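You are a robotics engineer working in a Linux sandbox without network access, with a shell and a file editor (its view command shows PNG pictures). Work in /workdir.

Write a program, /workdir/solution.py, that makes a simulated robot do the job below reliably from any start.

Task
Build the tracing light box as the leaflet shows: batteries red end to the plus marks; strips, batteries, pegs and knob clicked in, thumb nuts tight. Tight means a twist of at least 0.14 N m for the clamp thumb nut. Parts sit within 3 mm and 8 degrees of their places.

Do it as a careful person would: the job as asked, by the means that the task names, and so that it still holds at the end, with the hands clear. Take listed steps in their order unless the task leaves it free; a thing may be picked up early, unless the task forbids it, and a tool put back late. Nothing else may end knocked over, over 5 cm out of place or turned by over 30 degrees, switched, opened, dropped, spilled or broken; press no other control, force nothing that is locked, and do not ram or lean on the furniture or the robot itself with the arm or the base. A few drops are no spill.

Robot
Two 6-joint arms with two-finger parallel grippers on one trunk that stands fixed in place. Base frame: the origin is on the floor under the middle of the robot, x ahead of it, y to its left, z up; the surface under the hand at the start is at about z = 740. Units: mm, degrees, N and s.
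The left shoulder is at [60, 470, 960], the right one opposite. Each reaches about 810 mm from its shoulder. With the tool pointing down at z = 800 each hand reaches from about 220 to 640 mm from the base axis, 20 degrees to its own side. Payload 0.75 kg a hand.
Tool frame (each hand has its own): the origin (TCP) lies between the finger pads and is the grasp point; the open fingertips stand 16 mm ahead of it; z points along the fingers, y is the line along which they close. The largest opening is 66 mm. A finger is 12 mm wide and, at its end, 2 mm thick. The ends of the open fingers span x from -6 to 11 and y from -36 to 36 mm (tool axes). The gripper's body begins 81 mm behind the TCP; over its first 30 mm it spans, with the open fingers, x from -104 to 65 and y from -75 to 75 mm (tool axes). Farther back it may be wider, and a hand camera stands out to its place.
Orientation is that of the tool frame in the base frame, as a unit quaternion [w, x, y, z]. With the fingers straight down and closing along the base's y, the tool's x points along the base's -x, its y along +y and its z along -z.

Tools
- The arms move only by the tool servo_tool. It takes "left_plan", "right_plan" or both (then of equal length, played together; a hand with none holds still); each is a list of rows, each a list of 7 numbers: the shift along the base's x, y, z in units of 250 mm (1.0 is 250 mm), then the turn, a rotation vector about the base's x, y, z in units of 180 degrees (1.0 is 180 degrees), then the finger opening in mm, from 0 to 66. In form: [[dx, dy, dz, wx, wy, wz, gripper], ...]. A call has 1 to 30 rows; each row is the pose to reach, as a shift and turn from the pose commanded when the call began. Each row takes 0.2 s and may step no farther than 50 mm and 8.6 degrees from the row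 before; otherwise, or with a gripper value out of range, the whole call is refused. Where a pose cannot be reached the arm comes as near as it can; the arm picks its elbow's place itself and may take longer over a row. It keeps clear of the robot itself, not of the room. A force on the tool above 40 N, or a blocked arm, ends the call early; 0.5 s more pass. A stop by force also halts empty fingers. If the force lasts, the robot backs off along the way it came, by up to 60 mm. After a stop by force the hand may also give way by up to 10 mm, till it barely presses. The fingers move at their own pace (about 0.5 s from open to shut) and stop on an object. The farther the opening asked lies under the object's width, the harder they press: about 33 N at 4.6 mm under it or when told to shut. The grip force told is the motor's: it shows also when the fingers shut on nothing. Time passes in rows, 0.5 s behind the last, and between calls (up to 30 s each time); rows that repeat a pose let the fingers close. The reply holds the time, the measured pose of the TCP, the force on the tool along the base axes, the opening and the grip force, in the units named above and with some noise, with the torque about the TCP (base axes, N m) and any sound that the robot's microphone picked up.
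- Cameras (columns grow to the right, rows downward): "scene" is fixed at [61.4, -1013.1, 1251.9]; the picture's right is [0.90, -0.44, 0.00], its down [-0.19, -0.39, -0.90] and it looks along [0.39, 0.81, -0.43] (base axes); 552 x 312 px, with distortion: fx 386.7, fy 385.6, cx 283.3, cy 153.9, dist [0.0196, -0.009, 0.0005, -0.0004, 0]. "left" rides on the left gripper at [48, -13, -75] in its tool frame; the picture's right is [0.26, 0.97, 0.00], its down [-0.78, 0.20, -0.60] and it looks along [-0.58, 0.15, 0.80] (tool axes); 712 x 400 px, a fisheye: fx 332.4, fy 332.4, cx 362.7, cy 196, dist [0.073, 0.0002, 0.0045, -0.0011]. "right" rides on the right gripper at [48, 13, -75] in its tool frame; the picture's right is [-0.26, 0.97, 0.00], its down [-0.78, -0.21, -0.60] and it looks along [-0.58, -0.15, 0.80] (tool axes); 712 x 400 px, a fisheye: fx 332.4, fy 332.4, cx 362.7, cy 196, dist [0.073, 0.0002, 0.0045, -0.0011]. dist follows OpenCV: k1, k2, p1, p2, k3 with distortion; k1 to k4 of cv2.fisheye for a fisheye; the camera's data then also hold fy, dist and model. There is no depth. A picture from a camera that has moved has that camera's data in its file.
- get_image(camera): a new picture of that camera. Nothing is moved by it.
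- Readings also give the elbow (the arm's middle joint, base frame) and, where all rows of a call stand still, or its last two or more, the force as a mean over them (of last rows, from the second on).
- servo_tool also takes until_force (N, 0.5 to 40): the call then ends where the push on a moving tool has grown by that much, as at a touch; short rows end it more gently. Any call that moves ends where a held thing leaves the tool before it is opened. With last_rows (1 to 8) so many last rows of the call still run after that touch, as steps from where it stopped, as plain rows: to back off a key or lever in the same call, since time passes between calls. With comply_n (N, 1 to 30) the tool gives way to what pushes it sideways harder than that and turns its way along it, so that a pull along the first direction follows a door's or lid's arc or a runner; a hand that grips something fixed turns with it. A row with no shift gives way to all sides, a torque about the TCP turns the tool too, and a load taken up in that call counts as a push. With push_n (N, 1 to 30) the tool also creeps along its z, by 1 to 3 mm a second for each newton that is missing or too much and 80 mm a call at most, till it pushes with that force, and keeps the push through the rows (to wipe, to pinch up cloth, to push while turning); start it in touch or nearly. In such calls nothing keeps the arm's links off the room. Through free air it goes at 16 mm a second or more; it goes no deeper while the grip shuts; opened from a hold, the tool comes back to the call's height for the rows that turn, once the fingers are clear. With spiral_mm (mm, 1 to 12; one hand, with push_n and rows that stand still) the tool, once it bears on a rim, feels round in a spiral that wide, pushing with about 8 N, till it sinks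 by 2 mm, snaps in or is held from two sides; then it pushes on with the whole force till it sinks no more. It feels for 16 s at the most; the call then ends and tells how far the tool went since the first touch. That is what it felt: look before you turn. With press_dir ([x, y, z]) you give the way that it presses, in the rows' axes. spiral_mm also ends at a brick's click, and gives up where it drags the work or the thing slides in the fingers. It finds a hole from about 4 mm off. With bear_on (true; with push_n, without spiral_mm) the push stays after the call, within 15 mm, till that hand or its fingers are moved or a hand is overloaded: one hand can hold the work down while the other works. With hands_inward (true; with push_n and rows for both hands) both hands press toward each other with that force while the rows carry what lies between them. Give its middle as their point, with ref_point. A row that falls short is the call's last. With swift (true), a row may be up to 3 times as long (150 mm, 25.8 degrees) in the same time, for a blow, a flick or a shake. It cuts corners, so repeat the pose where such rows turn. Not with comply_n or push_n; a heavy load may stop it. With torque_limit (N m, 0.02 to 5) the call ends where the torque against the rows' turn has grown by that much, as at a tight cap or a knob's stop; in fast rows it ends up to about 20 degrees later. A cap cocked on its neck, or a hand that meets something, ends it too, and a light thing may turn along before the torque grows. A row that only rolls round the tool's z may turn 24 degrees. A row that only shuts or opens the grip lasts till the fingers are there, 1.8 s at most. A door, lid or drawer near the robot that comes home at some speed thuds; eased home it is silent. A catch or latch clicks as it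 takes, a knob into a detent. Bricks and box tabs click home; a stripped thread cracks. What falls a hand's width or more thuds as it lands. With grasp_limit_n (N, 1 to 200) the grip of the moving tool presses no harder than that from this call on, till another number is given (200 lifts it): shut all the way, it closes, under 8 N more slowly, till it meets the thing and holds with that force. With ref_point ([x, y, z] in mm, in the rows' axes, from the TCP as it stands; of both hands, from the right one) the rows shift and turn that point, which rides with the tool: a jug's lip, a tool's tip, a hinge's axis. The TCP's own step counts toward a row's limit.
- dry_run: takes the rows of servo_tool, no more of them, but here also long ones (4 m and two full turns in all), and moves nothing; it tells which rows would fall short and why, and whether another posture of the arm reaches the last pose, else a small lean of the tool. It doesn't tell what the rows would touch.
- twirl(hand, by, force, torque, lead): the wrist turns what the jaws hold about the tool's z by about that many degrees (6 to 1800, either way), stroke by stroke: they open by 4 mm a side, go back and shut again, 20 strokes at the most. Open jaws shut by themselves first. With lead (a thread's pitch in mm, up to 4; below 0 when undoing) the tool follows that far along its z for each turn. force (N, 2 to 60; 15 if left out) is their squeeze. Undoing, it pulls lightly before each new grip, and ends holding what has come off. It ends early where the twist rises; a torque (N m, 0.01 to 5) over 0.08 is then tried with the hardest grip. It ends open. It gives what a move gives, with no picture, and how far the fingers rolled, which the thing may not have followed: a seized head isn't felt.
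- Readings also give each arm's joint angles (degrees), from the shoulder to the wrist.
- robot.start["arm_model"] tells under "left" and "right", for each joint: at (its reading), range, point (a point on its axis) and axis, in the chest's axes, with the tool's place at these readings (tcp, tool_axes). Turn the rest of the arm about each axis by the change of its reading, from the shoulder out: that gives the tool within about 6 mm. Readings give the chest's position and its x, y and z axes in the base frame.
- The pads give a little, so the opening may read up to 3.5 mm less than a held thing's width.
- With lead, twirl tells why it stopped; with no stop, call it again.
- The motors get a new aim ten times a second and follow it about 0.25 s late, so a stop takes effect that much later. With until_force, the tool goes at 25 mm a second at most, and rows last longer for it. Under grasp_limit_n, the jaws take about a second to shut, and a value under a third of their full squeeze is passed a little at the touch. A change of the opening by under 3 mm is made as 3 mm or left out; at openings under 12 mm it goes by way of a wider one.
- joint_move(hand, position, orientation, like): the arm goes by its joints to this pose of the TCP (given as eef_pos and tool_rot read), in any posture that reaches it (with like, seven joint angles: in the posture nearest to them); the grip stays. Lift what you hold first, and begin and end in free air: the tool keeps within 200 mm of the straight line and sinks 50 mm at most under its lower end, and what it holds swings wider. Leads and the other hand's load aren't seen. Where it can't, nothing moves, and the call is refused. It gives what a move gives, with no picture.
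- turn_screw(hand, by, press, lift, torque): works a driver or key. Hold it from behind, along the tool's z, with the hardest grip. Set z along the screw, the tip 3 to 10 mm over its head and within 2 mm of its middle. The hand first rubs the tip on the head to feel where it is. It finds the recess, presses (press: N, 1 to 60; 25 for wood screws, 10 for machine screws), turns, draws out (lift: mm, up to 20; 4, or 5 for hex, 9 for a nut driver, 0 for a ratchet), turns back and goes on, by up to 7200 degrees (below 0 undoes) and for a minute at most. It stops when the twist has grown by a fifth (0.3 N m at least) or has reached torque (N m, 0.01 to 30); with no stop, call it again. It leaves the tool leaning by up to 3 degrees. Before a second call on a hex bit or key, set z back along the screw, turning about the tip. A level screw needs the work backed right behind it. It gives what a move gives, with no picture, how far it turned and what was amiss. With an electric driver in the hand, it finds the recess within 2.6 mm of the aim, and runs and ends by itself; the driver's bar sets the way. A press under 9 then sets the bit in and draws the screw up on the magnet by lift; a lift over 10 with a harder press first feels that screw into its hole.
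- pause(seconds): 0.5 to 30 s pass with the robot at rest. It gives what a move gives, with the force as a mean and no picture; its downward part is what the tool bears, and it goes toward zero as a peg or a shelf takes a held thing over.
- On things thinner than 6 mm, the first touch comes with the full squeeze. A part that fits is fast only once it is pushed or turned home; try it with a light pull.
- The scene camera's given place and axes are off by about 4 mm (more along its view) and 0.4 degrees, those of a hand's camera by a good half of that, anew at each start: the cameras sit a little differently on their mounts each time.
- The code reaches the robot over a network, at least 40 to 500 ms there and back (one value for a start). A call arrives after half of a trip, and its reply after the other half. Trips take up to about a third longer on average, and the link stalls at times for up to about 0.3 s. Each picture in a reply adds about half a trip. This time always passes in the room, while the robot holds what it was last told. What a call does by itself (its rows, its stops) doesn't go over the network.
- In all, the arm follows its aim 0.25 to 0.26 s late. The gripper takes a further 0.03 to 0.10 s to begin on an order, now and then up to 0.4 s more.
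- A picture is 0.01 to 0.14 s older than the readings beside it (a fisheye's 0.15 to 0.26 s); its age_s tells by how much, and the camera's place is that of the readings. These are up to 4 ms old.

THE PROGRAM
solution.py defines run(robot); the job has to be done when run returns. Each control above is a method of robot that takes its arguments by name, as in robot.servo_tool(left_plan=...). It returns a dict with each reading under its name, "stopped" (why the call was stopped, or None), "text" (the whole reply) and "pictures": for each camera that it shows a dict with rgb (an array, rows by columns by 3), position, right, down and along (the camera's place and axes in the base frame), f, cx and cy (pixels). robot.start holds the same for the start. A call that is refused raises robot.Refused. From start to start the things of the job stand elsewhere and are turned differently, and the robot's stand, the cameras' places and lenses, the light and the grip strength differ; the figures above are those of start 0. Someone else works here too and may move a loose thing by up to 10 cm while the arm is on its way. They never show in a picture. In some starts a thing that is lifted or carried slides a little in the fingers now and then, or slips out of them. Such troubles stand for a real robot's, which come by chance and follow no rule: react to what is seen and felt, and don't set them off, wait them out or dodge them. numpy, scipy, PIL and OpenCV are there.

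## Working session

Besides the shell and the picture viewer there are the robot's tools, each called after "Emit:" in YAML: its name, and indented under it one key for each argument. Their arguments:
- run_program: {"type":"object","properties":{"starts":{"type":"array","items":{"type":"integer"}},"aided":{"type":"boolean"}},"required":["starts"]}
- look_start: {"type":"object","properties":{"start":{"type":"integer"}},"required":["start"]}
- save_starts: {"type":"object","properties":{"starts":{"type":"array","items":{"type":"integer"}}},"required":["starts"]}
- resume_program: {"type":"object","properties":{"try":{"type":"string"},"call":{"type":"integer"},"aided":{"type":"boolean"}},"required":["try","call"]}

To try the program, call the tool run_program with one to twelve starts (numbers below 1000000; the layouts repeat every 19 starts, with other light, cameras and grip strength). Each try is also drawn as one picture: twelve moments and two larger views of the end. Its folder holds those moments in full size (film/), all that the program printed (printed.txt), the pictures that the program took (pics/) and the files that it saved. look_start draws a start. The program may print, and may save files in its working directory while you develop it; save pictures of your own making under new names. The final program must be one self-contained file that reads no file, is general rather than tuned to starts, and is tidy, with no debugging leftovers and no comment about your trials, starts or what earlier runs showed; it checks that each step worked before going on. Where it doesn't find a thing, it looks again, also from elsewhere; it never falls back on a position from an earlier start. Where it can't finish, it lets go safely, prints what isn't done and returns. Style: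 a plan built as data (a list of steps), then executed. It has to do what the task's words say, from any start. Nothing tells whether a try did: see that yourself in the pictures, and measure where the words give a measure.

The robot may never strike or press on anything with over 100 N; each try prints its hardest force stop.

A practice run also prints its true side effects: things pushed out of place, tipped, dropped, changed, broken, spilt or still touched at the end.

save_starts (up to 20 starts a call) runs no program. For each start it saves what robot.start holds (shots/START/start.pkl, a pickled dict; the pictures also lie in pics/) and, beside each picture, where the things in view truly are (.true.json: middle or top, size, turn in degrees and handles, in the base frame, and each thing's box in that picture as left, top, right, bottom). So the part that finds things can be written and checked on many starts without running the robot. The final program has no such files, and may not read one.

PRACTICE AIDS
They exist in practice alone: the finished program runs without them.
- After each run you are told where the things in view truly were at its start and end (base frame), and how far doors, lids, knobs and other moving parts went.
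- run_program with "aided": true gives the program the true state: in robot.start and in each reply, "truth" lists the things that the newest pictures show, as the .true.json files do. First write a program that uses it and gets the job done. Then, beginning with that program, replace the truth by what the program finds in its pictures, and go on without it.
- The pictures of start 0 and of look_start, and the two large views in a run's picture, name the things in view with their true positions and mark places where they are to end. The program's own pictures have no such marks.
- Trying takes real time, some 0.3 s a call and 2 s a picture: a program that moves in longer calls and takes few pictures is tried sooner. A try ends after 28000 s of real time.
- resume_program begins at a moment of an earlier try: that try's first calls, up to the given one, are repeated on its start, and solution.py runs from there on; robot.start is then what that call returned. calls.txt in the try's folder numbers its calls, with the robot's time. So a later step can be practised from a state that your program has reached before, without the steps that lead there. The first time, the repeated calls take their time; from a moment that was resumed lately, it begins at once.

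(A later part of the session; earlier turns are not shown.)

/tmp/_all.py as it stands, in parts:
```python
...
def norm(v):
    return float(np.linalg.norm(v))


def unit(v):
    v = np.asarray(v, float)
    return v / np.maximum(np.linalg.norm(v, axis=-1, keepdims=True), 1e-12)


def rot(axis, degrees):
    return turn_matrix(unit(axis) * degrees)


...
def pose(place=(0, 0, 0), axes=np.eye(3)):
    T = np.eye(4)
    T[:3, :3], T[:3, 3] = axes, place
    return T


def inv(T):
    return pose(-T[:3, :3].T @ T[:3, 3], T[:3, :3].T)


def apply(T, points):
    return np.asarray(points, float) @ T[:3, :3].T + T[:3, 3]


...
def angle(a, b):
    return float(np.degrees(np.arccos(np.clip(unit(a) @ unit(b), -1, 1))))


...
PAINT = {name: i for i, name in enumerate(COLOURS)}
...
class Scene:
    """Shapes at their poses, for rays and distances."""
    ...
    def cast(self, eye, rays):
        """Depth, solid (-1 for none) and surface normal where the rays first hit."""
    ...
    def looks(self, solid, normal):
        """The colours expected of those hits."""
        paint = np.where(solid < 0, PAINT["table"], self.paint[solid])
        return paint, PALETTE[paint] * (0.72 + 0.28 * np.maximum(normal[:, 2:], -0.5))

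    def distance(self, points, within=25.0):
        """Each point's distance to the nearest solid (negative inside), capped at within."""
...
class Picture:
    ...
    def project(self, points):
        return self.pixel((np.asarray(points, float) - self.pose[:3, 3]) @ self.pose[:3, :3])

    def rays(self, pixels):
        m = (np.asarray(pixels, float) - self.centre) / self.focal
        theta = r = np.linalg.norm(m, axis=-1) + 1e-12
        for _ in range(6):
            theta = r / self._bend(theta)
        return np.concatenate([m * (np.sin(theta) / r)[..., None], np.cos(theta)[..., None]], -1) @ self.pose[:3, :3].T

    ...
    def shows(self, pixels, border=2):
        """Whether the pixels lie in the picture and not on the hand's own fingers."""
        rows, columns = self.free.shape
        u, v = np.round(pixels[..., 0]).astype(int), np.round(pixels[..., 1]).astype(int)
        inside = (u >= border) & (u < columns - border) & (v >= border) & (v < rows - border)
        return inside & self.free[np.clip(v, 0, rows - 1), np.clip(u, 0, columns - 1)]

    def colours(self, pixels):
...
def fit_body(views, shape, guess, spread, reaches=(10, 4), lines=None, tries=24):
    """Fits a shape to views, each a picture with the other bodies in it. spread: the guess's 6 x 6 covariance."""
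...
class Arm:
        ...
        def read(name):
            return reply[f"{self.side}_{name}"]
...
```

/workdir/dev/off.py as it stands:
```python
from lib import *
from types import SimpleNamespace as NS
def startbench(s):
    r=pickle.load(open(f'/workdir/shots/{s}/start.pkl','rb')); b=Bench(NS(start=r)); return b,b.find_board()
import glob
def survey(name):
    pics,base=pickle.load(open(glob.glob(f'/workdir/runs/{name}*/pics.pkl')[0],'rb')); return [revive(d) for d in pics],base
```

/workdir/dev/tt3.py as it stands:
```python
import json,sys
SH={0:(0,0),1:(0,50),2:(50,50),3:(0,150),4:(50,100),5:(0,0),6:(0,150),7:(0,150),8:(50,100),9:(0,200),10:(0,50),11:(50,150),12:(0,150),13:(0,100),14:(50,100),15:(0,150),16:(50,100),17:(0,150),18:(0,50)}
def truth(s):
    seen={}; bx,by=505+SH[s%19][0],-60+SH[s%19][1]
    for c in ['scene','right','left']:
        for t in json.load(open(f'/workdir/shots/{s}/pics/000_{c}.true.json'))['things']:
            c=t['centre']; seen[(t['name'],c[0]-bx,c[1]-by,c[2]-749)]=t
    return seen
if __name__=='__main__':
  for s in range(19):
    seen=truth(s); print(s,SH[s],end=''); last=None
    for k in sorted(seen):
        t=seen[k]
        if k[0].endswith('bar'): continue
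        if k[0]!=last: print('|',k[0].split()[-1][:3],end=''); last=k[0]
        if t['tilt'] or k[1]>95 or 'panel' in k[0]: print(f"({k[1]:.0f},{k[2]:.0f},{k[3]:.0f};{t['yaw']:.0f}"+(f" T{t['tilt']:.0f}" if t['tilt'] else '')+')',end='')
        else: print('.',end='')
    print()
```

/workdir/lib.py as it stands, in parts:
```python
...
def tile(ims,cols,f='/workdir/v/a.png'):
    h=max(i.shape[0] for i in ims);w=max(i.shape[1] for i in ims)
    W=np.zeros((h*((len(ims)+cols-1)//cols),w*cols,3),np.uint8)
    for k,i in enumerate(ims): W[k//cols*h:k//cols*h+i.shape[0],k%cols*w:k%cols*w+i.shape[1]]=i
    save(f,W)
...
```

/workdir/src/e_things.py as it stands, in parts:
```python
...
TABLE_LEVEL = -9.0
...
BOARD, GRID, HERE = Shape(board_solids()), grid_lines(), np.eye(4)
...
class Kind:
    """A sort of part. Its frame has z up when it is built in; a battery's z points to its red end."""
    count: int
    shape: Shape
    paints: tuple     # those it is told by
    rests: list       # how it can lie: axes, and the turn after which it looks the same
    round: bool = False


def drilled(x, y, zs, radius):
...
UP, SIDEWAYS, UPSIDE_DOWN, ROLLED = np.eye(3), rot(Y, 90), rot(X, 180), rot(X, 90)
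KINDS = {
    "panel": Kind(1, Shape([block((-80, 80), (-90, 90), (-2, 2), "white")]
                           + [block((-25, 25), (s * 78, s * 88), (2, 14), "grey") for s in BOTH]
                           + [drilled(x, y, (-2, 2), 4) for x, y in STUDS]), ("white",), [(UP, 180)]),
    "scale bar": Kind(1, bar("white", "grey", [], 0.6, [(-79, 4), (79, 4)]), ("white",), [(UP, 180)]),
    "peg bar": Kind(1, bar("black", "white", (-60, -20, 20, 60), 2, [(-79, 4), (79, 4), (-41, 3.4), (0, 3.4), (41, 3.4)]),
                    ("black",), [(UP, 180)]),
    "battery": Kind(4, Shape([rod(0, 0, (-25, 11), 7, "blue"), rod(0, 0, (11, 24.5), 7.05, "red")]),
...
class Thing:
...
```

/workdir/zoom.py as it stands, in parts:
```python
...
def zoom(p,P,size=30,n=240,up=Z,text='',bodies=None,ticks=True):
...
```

View /workdir/v/a.png

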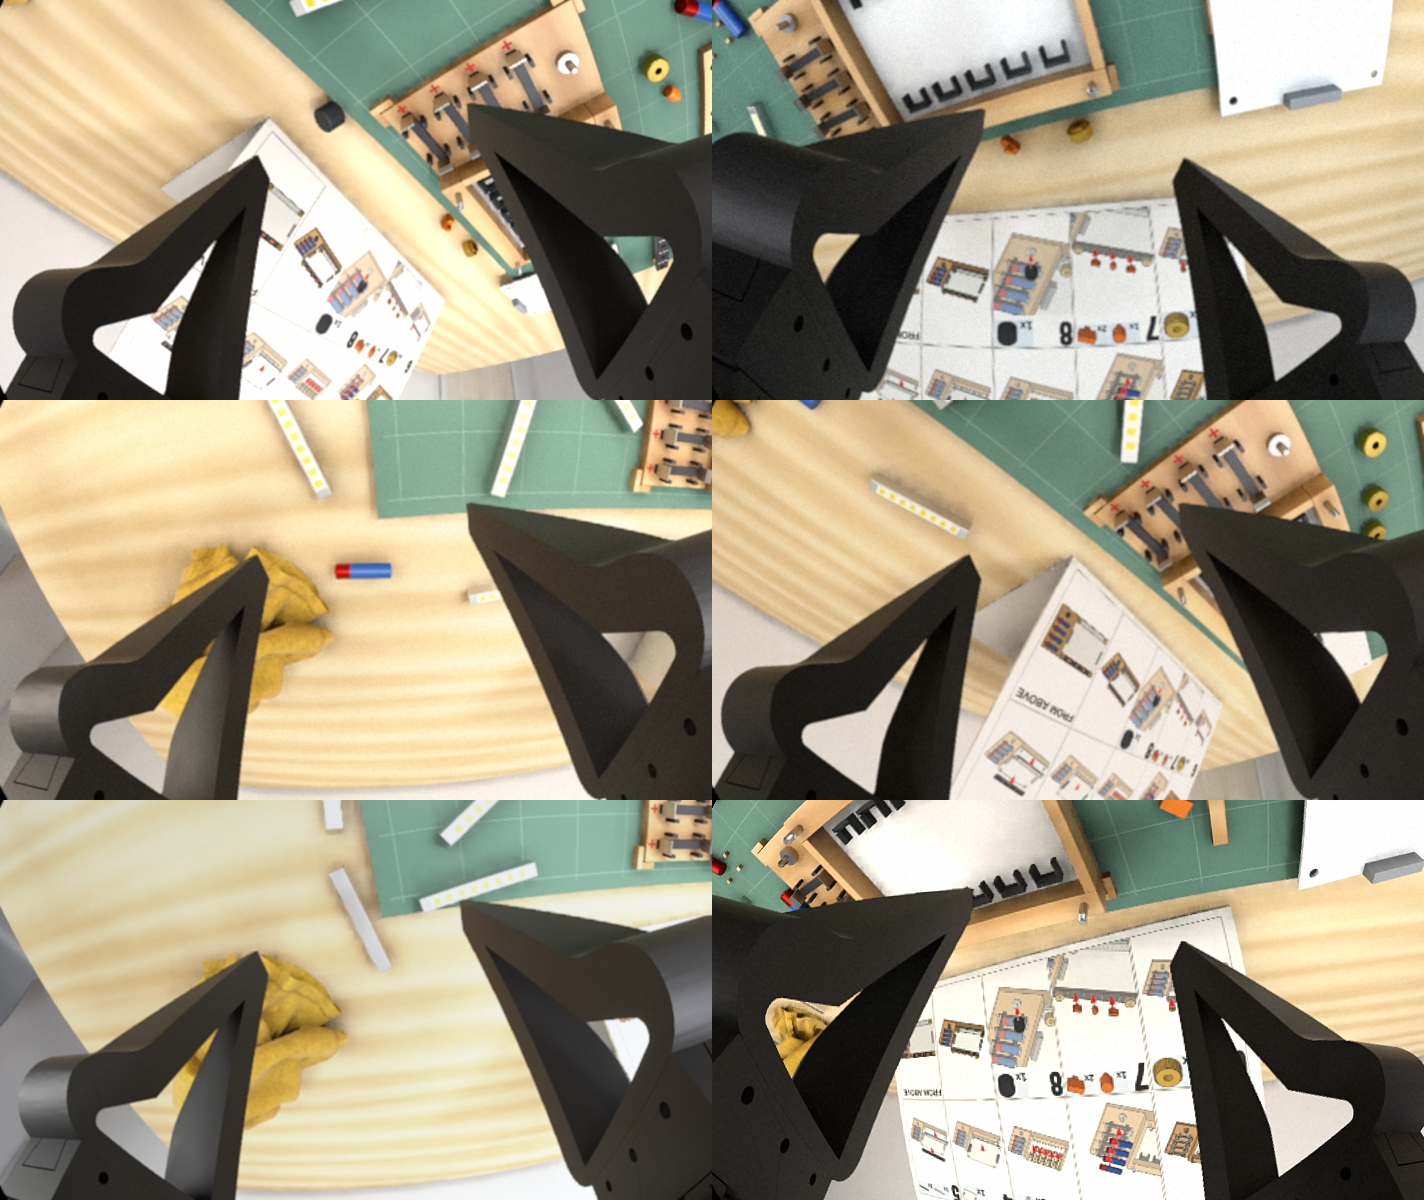

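```bash
cd /workdir; cat > src/i_find.py <<'EOF'
# ----------------------------------------------------------------------------------------------
# Finding the parts
# ----------------------------------------------------------------------------------------------

CELL = 2.0
MAP_X, MAP_Y = np.arange(-256, 290, CELL), np.arange(-600, 520, CELL)


def ramp(value, zero, one):
    return np.clip((value - zero) / (one - zero), 0, 1)


def likeness(picture, rgb, paint):
    """How much these colours look like a paint, from 0 to 1."""
    r, g, b = np.moveaxis(rgb, -1, 0)
    top = rgb.max(-1) + 8
    ruddy, yellow = (r - g) / top, (g - b) / top
    if paint == "blue":
        return ramp(yellow, -0.1, -0.22)
    if paint == "red":
        return ramp(ruddy, 0.3, 0.55) * ramp(yellow, 0.16, 0.08)
    if paint == "orange":
        return ramp(ruddy, 0.26, 0.36) * ramp(yellow, 0.08, 0.16)
    if paint == "brass":
        return ramp(yellow, 0.27, 0.38) * ramp(ruddy, 0.32, 0.24)
    if paint == "black":
        return ramp(top, 150, 110) * ramp(np.maximum(np.abs(ruddy), np.abs(ruddy + yellow)), 0.2, 0.1)
    pale = ramp(ruddy + yellow, 0.7 * picture.warmth, 0.4 * picture.warmth) * ramp(ruddy, -0.12, -0.06)
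    if paint == "led":
        return ramp(yellow, 0.05, 0.15) * ramp(ruddy, 0.14, 0.08) * ramp(ruddy, -0.1, -0.05)
    return pale * (ramp(top, 60, 90) if paint == "grey" else ramp(top, 125, 165))


def table_warmth(picture):
    """How much redder than blue the table is in this picture."""
    rgb = picture.image[::8, ::8][picture.free[::8, ::8]]
    warmth = (rgb[:, 0] - rgb[:, 2]) / (rgb.max(1) + 8)
    wooden = (warmth > 0.07) & (rgb[:, 0] > 170)
    return float(np.clip(np.percentile(warmth[wooden], 35), 0.1, 0.3)) if wooden.sum() > 40 else 0.2


def height_map(bodies):
    """The level of the broad surfaces of these bodies over the map's cells."""
    scene, heights = Scene(bodies), np.full((len(MAP_X), len(MAP_Y)), TABLE_LEVEL, np.float32)
    for middle, reach in zip(scene.middle, np.einsum("kij,kj->ki", np.abs(scene.axes), scene.half)):
        if min(reach[:2]) > 8:
            under = np.ix_(np.abs(MAP_X - middle[0]) <= reach[0], np.abs(MAP_Y - middle[1]) <= reach[1])
            heights[under] = np.maximum(heights[under], middle[2] + reach[2])
    return heights


def cell_of(point):
    return tuple(int(np.clip(round((p - axis[0]) / CELL), 0, len(axis) - 1)) for p, axis in zip(point, (MAP_X, MAP_Y)))


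def candidates(kind, pictures, heights):
    """Places and headings, best first, where the pictures show a patch of the kind's size and paints."""
    lying = kind.shape.skin @ kind.rests[0][0].T
    length, width, tall = np.ptp(lying, axis=0)
    ground = np.dstack([*np.meshgrid(MAP_X, MAP_Y, indexing="ij"), heights + kind.raised + 0.7 * tall])
    total, weight = np.zeros(heights.shape), np.zeros(heights.shape)
    for picture in pictures:
        pixels, ray = picture.project(ground), ground - picture.pose[:3, 3]
        steep = picture.shows(pixels) * ramp(-unit(ray)[..., 2], 0.35, 0.95) ** 2 * (250 / np.linalg.norm(ray, axis=2)) ** 2
        rgb = picture.colours(pixels)
        total += steep * np.max([likeness(picture, rgb, paint) for paint in kind.paints[:2]], axis=0)
        weight += steep
    patch, seen = (total / np.maximum(weight, 1e-3)).astype(np.float32), (weight > 0.01).astype(np.float32)
    half = int(np.hypot(length, width) / 2 / CELL) + 8
    grid = np.dstack(np.meshgrid(*[np.arange(-half, half + 1) * CELL] * 2, indexing="ij"))
    responses, yaws = [], np.arange(0, 180, 6) if length > 40 or width > 40 else np.arange(0, 180, 45)
    for yaw in yaws:
        out = (np.abs(grid @ rot(Z, yaw)[:2, :2]) - (length / 2, width / 2)).max(2)
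        inner, ring = ((mask / mask.sum()).astype(np.float32) for mask in (out < -0.5, (out > 5) & (out < 11)))
        responses.append(cv2.filter2D(patch, -1, inner) / np.maximum(cv2.filter2D(seen, -1, inner), 0.7)
                         - 1.2 * cv2.filter2D(patch, -1, ring))
    best, found = np.max(responses, axis=0), []
    for i, j in np.argwhere((best == ndimage.maximum_filter(best, 7)) & (best > 0.17)):
        found.append((best[i, j], np.array([MAP_X[i], MAP_Y[j], heights[i, j] + kind.raised]),
                      yaws[np.argmax([r[i, j] for r in responses])]))
    return [entry[1:] for entry in sorted(found, key=lambda entry: -entry[0])]


def evidence(kind, T, views):
    """How well the colours in the views bear out a part at this pose, up to 1, and how much of it they show."""
    score, weight, shown = 0.0, 0.0, 0.0
    for picture, others in views:
        outline = picture.project(apply(T, kind.shape.skin))
        scale = picture.focal[0] / norm(T[:3, 3] - picture.pose[:3, 3])
        step = max(np.sqrt(cv2.contourArea(cv2.convexHull(outline.astype(np.float32))) / 350), 0.9)
        margin = int(max(4 * scale / step, 2))
        low = np.maximum(outline.min(0) - margin * step, 0)
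        high = np.minimum(outline.max(0) + margin * step, picture.free.shape[::-1])
        if (high - low < 2 * step).any():
            continue
        pixels = np.dstack(np.meshgrid(np.arange(low[0], high[0], step), np.arange(low[1], high[1], step)))
        hull = np.zeros(pixels.shape[:2], np.uint8)
        cv2.fillConvexPoly(hull, cv2.convexHull(np.round((outline - low) / step).astype(np.int32)), 1)
        pixels = pixels[(cv2.dilate(hull, np.ones((2 * margin + 1,) * 2, np.uint8)) > 0) & picture.shows(pixels)]
        scene = Scene([(kind.shape, T)] + others)
        _, solid, normal = scene.cast(picture.pose[:3, 3], picture.rays(pixels))
        paint, own, rgb = scene.looks(solid, normal)[0], (solid >= 0) & (solid < scene.first[1]), picture.colours(pixels)
        like = {name: likeness(picture, rgb, name) for name in kind.paints}
        telling = np.max([like[name] for name in kind.paints if name != "led"], axis=0)
        alike = np.isin(paint, [PAINT[name] for name in kind.paints] + [PAINT["alloy"], PAINT["hole"]])
        counted = own & (np.isin(paint, [PAINT[name] for name in kind.paints]) | (normal[:, 2] > 0.7) & (paint == PAINT["alloy"]))
        inside = np.select([paint == PAINT[name] for name in ("blue", "red") if name in like] + [counted],
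                           [like[name] for name in ("blue", "red") if name in like] + [np.max(list(like.values()), axis=0)])
        area = counted.sum() * (step / scale) ** 2
        if counted.sum() > 10:
            sharp = area * min(scale, 2.5) ** 2
            score += sharp * (inside[counted].sum() - 0.7 * telling[~own & ~alike].sum()) / counted.sum()
            weight, shown = weight + sharp, max(shown, area)
    return score / max(weight, 1e-9), shown


def marked(kind, T, views):
    """How well the views show a strip's LEDs or a knob's hole where this pose has them, from -1 to 1; 0 if hidden."""
    shape = kind.shape
    marks = np.flatnonzero(np.isin(shape.paint, (PAINT["led"], PAINT["hole"])))
    if len(marks) == 0 or kind.paints[0] not in ("white", "black") or shape.size > 60:
        return 0.0
    leds = shape.paint[marks[0]] == PAINT["led"]
    if leds:
        spots = shape.middle[marks] + (0, 0, 0.3)
        beside = spots + (5.25, 0, 0)
    else:
        around = np.array([(np.cos(a), np.sin(a), 0) for a in np.arange(8) * np.pi / 4])
        spots, beside = (around * radius + (0, 0, shape.low[2] - 0.1) for radius in (2, 6.5))
    votes = [0.0]
    for picture, others in views:
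        eye, points = picture.pose[:3, 3], apply(T, np.vstack([spots, beside]))
        facing = unit(eye - T[:3, 3]) @ T[:3, 2] * (1 if leds else -1)
        depth = Scene([(shape, T)] + others).cast(eye, unit(points - eye))[0]
        pixels = picture.project(points)
        clear = (picture.shows(pixels) & (depth > np.linalg.norm(points - eye, axis=1) - 1.5)).reshape(2, -1).all(0)
        sharp = facing * picture.focal[0] / norm(eye - T[:3, 3])
        if clear.sum() >= 3 and sharp > 0.25:
            spot, side = picture.colours(pixels).reshape(2, -1, 3)[:, clear] + 10
            contrast = (np.median(side[:, 2] / side[:, 1] - spot[:, 2] / spot[:, 1]) / 0.05 if leds
                        else (1 - spot.mean() / side.mean()) / 0.12)
            votes.append(np.clip(contrast - 1, -1, 1) * min(sharp, 1))
    return float(np.clip(max(votes) + min(votes), -1, 1))


def lying_spread(place, lift, lean, turn):
    return np.diag(np.array([place, place, lift, lean, lean, turn], float) ** 2)


def identify(kind, spot, yaw, views):
    """The best account of a part lying near a spot, of all the ways it can lie: its worth and its fit."""
    guesses = []
    for axes, period in kind.rests:
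        long = kind.shape.size > 20
        for turn in yaw + np.arange(0, max(period, 1), 180 if long else 30):
            lying = rot(Z, turn) @ axes
            points = kind.shape.skin @ lying.T
            T = pose(spot - np.r_[(points.min(0) + points.max(0))[:2] / 2, points[:, 2].min()], lying)
            guesses.append((evidence(kind, T, views[:2])[0], len(guesses), T, id(axes)))
    guesses.sort(key=lambda guess: -guess[0])
    tried, best = [], (-1.0, None)
    for rank, (score, _, T, rest) in enumerate(guesses):
        if score < 0.1 and rank or tried.count(rest) >= (2 if kind.shape.size > 20 else 3) or score < guesses[0][0] - 0.3:
            continue
        tried.append(rest)
        fit = fit_body(views, kind.shape, T, lying_spread(4, 3, 7, 6 if kind.shape.size > 20 else 14), (10, 4), None, 16)
        askew = min(angle(fit.pose[2, :3], axes[2]) if not kind.round else
                    abs(angle(fit.pose[:3, 2], Z) - angle(axes[:, 2], Z)) for axes, _ in kind.rests)
        worth = (evidence(kind, fit.pose, views)[0] + 0.6 * fit.match + 0.25 * marked(kind, fit.pose, views)
                 - 0.004 * askew - 0.02 * (fit.pose[2, 2] < -0.7))
        if worth > best[0]:
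            best = worth, fit
    return best


def best_views(pictures, point, size, others, count=3):
    """Those of the pictures that show most of what lies about a point."""
    around = point + size * np.array([(np.cos(a), np.sin(a), 0) for a in np.arange(8) * np.pi / 4] + [(0, 0, 0)])
    merits = []
    for picture in pictures:
        ray = point - picture.pose[:3, 3]
        merits.append(picture.shows(picture.project(around)).mean() ** 2 * ramp(-unit(ray)[2], 0.1, 0.8) / norm(ray))
    return [(pictures[k], others) for k in np.argsort(merits)[::-1][:count] if merits[k] > 0.1 * max(merits)]


def search(name, wanted, pictures, bodies, heights, near=None, within=np.inf):
    """Up to so many parts of a kind that the pictures show besides the given bodies."""
    kind, found, failures = KINDS[name], [], 0
    for spot, yaw in candidates(kind, pictures, heights):
        others = bodies + [(thing.shape, thing.pose) for _, thing in found]
        middle = spot + (0, 0, 0.5 * np.ptp(kind.shape.skin @ kind.rests[0][0][2]))
        if (near is not None and norm((spot - near)[:2]) > within) or Scene(others).distance(middle[None])[0] < 1.5:
            continue
        worth, fit = identify(kind, spot, yaw, best_views(pictures, middle, kind.shape.size, others))
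        if worth > 0.55 and Scene(others).distance(fit.pose[None, :3, 3])[0] > 1:
            found.append((worth, Thing(name, fit.pose, np.linalg.inv(fit.information + np.linalg.inv(lying_spread(4, 3, 7, 14))))))
        else:
            failures += 1
        if sum(worth > 0.95 for worth, _ in found) >= wanted or len(found) + failures >= wanted + 5:
            break
    return sorted(found, key=lambda entry: -entry[0])[:wanted]
EOF
python - <<'EOF'
s=open('/workdir/src/e_things.py').read()
s=s.replace("    round: bool = False\n","    round: bool = False\n    raised: float = 0.0   # by the rests that it is laid out on\n")
s=s.replace('("white",), [(UP, 180)]),\n    "scale','("white", "grey"), [(UP, 180)], raised=8),\n    "scale').replace('("white",), [(UP, 180)]),\n    "peg','("white",), [(UP, 180)], raised=8),\n    "peg').replace('("black",), [(UP, 180)]),','("black",), [(UP, 180)], raised=8),')
open('/workdir/src/e_things.py','w').write(s)
s=open('/workdir/src/i_find.py').read()
s=s.replace('for paint in kind.paints[:2]], axis=0)','for paint in kind.paints if paint not in ("led", "grey")], axis=0)').replace('if name != "led"], axis=0)','if name not in ("led", "grey")], axis=0)')
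open('/workdir/src/i_find.py','w').write(s)
EOF
cat > dev/t_det.py <<'EOF'
from off import *
from zoom import zoom
from tt3 import truth
import sys
ims=[]
for name in sys.argv[1:]:
    ps,base=survey(name); s=int(name.split('start')[1]); tr=truth(s%19)
    for p in ps: p.warmth=table_warmth(p)
    bodies=[(BOARD,HERE)]; H=height_map(bodies); res=[]
    for n,k in KINDS.items():
        t0=time.time(); f=search(n,k.count,ps,bodies,H); out=f'{n} {time.time()-t0:.1f}s'
        for w,t in f:
            bodies.append((t.shape,t.pose)); c=t.pose[:3,3]
            d=min([np.array(kk[1:])-c for kk in tr if n in kk[0]] or [np.zeros(3)],key=norm)
            out+=f' | {w:.2f} {c.round().astype(int)} e{norm(d):.0f} t{angle(t.pose[:3,2],Z):.0f}'
            v=best_views(ps,c,k.shape.size,[])[0][0]; ims.append(zoom(v,c,k.shape.size*2.6,130,bodies=[(t.shape,t.pose)],ticks=False))
        print(out+(' MISSING' if len(f)<k.count else ''))
    res=bodies; pickle.dump([(n,T) for (sh,T) in bodies[1:] for n,k in KINDS.items() if k.shape is sh],open(f'/tmp/det_{name}.pkl','wb'))
tile(ims,10)
EOF
./py dev/t_det.py 009_start3 009_start2
```

```text
panel 0.7s | 1.21 [ 37 252   8] e8 t2
scale bar 0.8s | 1.41 [-180  226   12] e1 t5
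peg bar 0.9s | 0.98 [-120  225   12] e0 t1
battery 1.0s | 1.28 [  13 -365    7] e0 t89 | 1.27 [-104 -205    7] e0 t89 | 1.24 [-179 -113    6] e1 t95 | 1.23 [-134 -254    6] e1 t92
strip 1.4s | 0.90 [-245   88   -4] e440 t89 | 0.73 [-111  491   -3] e764 t91 | 0.65 [-117  393   -3] e668 t89 | 0.60 [-204  482   -4] e776 t93 | 0.59 [-238  155   -3] e491 t88
nut 1.0s | 1.05 [-128  -85    6] e0 t2 | 1.03 [-126   62    5] e1 t3 | 0.94 [ 131 -519   -1] e506 t2 | 0.87 [120  56  -3] e4 t79
round peg 0.4s | 1.14 [117  -8  -3] e0 t90
flat peg 0.7s | 0.73 [-140  -47    4] e0 t91 MISSING
knob 0.5s | 1.11 [ 116 -195    0] e0 t91
panel 0.7s | 1.25 [ 12 306   4] e8 t10
scale bar 0.9s | 1.27 [-179  224   15] e4 t7
peg bar 0.9s | 1.22 [-120  225   12] e1 t2
battery 1.0s | 1.20 [-166 -167    7] e1 t91 | 1.19 [-118 -259    7] e1 t91 | 1.17 [ -12 -196    7] e1 t89 | 1.14 [-107 -428   -3] e6 t90
strip 1.5s | 1.28 [  21 -316    7] e1 t6 | 1.27 [ -19 -427   -4] e2 t85 | 1.22 [ -53 -316    7] e2 t19 | 1.22 [  88 -330    6] e1 t5 | 1.13 [ 106 -427   -5] e2 t175
nut 1.2s | 1.13 [-119   98    7] e1 t6 | 1.06 [-128  -85    5] e1 t2 | 0.96 [-128  -30    6] e0 t3 | 0.89 [ 123 -573    0] e548 t91
round peg 0.9s | 0.74 [-35 191   2] e0 t177
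flat peg 1.0s | 0.63 [ 27 151   3] e0 t91 | 0.56 [-33 122   3] e0 t91
knob 1.6s | 0.94 [-173 -211    6] e0 t1
```

```bash
cd /workdir; ls; wc -l src/*.py dev/*.py; cat src/a_base.py src/b_shape.py
```

```text
C0.pkl
P.json
__pycache__
boxfit.py
build.py
dev
ex.py
fing.py
geo.py
grid.py
kin0.py
kinfit.py
lib.py
mont.py
o1.py
pics
poses.pkl
py
runs
shots
solution.py
src
start0
t1.py
t2.py
tt.py
tt2.py
v
zoom.py
   81 src/a_base.py
  126 src/b_shape.py
  112 src/c_arm.py
  188 src/d_see.py
  119 src/e_things.py
  119 src/f_rig.py
  164 src/g_arm.py
  120 src/h_world.py
  201 src/i_find.py
    8 dev/an1.py
    5 dev/an2.py
   15 dev/an3.py
   10 dev/col.py
   29 dev/e1.py
   15 dev/e2.py
   27 dev/harness.py
   25 dev/id1.py
    7 dev/off.py
   19 dev/t_det.py
   23 dev/t_find.py
   18 dev/tt3.py
    3 dev/z1.py
    8 dev/z2.py
 1442 total
import itertools
from dataclasses import dataclass, field

import cv2
import numpy as np
from scipy import ndimage
from scipy.spatial.transform import Rotation

# ----------------------------------------------------------------------------------------------
# Rigid motions (4 x 4 matrices; mm and degrees)
# ----------------------------------------------------------------------------------------------

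X, Y, Z = np.eye(3)


class Trouble(Exception):
    """A step did not work out."""


def norm(v):
    return float(np.linalg.norm(v))


def unit(v):
    v = np.asarray(v, float)
    return v / np.maximum(np.linalg.norm(v, axis=-1, keepdims=True), 1e-12)


def rot(axis, degrees):
    return turn_matrix(unit(axis) * degrees)


def turn_matrix(vector):
    return cv2.Rodrigues(np.radians(np.asarray(vector, float)))[0]


def turn_vector(matrix):
    return np.degrees(Rotation.from_matrix(matrix[:3, :3]).as_rotvec())


def pose(place=(0, 0, 0), axes=np.eye(3)):
    T = np.eye(4)
    T[:3, :3], T[:3, 3] = axes, place
    return T


def inv(T):
    return pose(-T[:3, :3].T @ T[:3, 3], T[:3, :3].T)


def apply(T, points):
    return np.asarray(points, float) @ T[:3, :3].T + T[:3, 3]


def moved(T, step):
    """T shifted by step[:3] and turned about its own origin by step[3:], in the outer axes."""
    return pose(T[:3, 3] + step[:3], turn_matrix(step[3:]) @ T[:3, :3])


def shifted(T, shift):
    return pose(T[:3, 3] + shift, T[:3, :3])


def gap(A, B):
    """The step that takes A to B."""
    return np.r_[B[:3, 3] - A[:3, 3], turn_vector(B[:3, :3] @ A[:3, :3].T)]


def angle(a, b):
    return float(np.degrees(np.arccos(np.clip(unit(a) @ unit(b), -1, 1))))


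def heading(v):
    return float(np.degrees(np.arctan2(v[1], v[0])))


def frame(z, x):
    """Axes with the given z, and with x as near to the given one as can be."""
    z = unit(z)
    y = unit(np.cross(z, x))
    return np.column_stack([np.cross(y, z), y, z])
# ----------------------------------------------------------------------------------------------
# Shapes made of blocks and rods
# ----------------------------------------------------------------------------------------------

COLOURS = dict(mat=(95, 145, 120), wood=(225, 175, 115), table=(240, 215, 165), white=(240, 240, 238),
               black=(48, 48, 52), steel=(165, 160, 155), brass=(185, 155, 50), blue=(60, 100, 200),
               red=(185, 35, 35), orange=(230, 120, 50), grey=(130, 130, 136), led=(240, 220, 70),
               hole=(14, 14, 14), alloy=(205, 207, 210))
PAINT = {name: i for i, name in enumerate(COLOURS)}
PALETTE = np.array(list(COLOURS.values()), float)


def block(xs, ys, zs, paint, axes=np.eye(3)):
    ends = np.array([xs, ys, zs], float)
    return False, ends.mean(1), np.abs(ends[:, 1] - ends[:, 0]) / 2, axes, PAINT[paint]


def rod(x, y, zs, radius, paint):
    return True, np.array([x, y, np.mean(zs)]), np.array([radius, radius, abs(zs[1] - zs[0]) / 2]), np.eye(3), PAINT[paint]


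def span(middle, width):
    return middle - width / 2, middle + width / 2


class Shape:
    """Solids in a frame of their own, with points on their edges and on their skin."""

    def __init__(self, solids, step=1.5):
        self.solids = solids
        self.round, self.middle, self.half, self.axes, self.paint = (np.array(a) for a in zip(*solids))
        marks = []
        for k, (is_round, _, half, _, _) in enumerate(solids):
            if is_round:
                a = np.linspace(0, 2 * np.pi, max(12, int(2 * np.pi * half[0] / min(step, 1.0))), endpoint=False)
                for end in (-1, 1):
                    marks += [(k, np.cos(t), np.sin(t), end, -np.sin(t), np.cos(t), 0) for t in a]
                continue
            for i in np.flatnonzero(half > 0.7):
                count = int(np.clip(2 * half[i] / step, 1, 260))
                for s, t in itertools.product((-1, 1), repeat=2):
                    marks += [(k, *np.roll([u, s, t], i), *np.eye(3)[i])
                              for u in (np.arange(count) + 0.5) / count * 2 - 1]
        self.marks = np.array(marks)
        rims = self.marks[self.round[self.marks[:, 0].astype(int)]]
        marks = np.vstack([self.marks] + [rims * (1, 1, 1, f, 1, 1, 1) for f in (0.2, 0.6)])
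        skin = self.points(marks[:, 0].astype(int), marks[:, 1:4])
        self.low, self.high = skin.min(0), skin.max(0)
        self.size = float(np.linalg.norm(skin, axis=1).max())
        self.skin = skin[np.unique(np.round(skin / max(2.5, self.size / 20)), axis=0, return_index=True)[1]]

    def edges(self, eye):
        """Solid, scaled place and direction of points on the edges and outlines seen from eye."""
        marks = [self.marks]
        for k in np.flatnonzero(self.round & (self.half[:, 2] > 1.2)):
            e = (eye - self.middle[k]) @ self.axes[k]
            if np.hypot(e[0], e[1]) > 1.2 * self.half[k, 0]:
                spread = np.arccos(self.half[k, 0] / np.hypot(e[0], e[1]))
                count = int(2 * self.half[k, 2])
                for a in np.arctan2(e[1], e[0]) + np.array([-spread, spread]):
                    marks.append([(k, np.cos(a), np.sin(a), u, 0, 0, 1)
                                  for u in (np.arange(count) + 0.5) / count * 2 - 1])
        marks = np.vstack(marks)
        k = marks[:, 0].astype(int)
        return k, marks[:, 1:4], np.einsum("nij,nj->ni", self.axes[k], marks[:, 4:])

    def points(self, k, scaled):
        return self.middle[k] + np.einsum("nij,nj->ni", self.axes[k], scaled * self.half[k])


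class Scene:
    """Shapes at their poses, for rays and distances."""

    def __init__(self, bodies):
        self.first = np.cumsum([0] + [len(shape.round) for shape, _ in bodies])
        self.body = np.repeat(np.arange(len(bodies)), np.diff(self.first))
        self.round = np.concatenate([shape.round for shape, _ in bodies])
        self.half = np.concatenate([shape.half for shape, _ in bodies])
        self.paint = np.concatenate([shape.paint for shape, _ in bodies])
        self.middle = np.concatenate([apply(T, shape.middle) for shape, T in bodies])
        self.axes = np.concatenate([T[:3, :3] @ shape.axes for shape, T in bodies])
        self.radius = np.linalg.norm(self.half, axis=1)

    def cast(self, eye, rays):
        """Depth, solid (-1 for none) and surface normal where the rays first hit."""
        to = self.middle - eye
        ray, k = np.nonzero((to * to).sum(1) - (rays @ to.T) ** 2 < self.radius ** 2)
        o = np.einsum("ki,kij->kj", -to, self.axes)[k]
        d = np.einsum("ni,nij->nj", rays[ray], self.axes[k]) + 1e-12
        t = np.stack([(-self.half[k] - o) / d, (self.half[k] - o) / d])
        near, far = t.min(0), t.max(0)
        is_round = self.round[k]
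        a, b = (d[:, :2] ** 2).sum(1), (o[:, :2] * d[:, :2]).sum(1)
        root = b * b - a * ((o[:, :2] ** 2).sum(1) - self.half[k, 0] ** 2)
        near[is_round, 0] = np.where(root > 0, (-b - np.sqrt(np.abs(root))) / a, np.inf)[is_round]
        far[is_round, 0] = ((-b + np.sqrt(np.abs(root))) / a)[is_round]
        near[is_round, 1], far[is_round, 1] = -np.inf, np.inf
        enter = near.max(1)
        hits = np.flatnonzero((enter < far.min(1)) & (enter > 0))
        hits = hits[np.argsort(-enter[hits])]
        face = near[hits].argmax(1)
        local = -np.sign(d[hits]) * np.eye(3)[face]
        wall = is_round[hits] & (face == 0)
        local[wall] = unit((o + d * np.minimum(enter, 1e6)[:, None])[hits][wall] * (1, 1, 0))
        depth, solid, normal = np.full(len(rays), 1e6), np.full(len(rays), -1), np.tile(Z, (len(rays), 1))
        depth[ray[hits]], solid[ray[hits]] = enter[hits], k[hits]
        normal[ray[hits]] = np.einsum("nij,nj->ni", self.axes[k[hits]], local)
        return depth, solid, normal

    def looks(self, solid, normal):
        """The colours expected of those hits."""
        paint = np.where(solid < 0, PAINT["table"], self.paint[solid])
        return paint, PALETTE[paint] * (0.72 + 0.28 * np.maximum(normal[:, 2:], -0.5))

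    def distance(self, points, within=25.0):
        """Each point's distance to the nearest solid (negative inside), capped at within."""
        apart = (points ** 2).sum(1)[:, None] - 2 * points @ self.middle.T + (self.middle ** 2).sum(1)
        i, k = np.nonzero(apart < (self.radius + within) ** 2)
        local = np.einsum("ni,nij->nj", points[i] - self.middle[k], self.axes[k])
        out = np.abs(local) - self.half[k]
        is_round = self.round[k]
        out[is_round, 0] = (np.hypot(local[:, 0], local[:, 1]) - self.half[k, 0])[is_round]
        out[is_round, 1] = -1e3
        result = np.full(len(points), within)
        np.minimum.at(result, i, np.linalg.norm(np.maximum(out, 0), axis=1) + np.minimum(out.max(1), 0))
        return result
```

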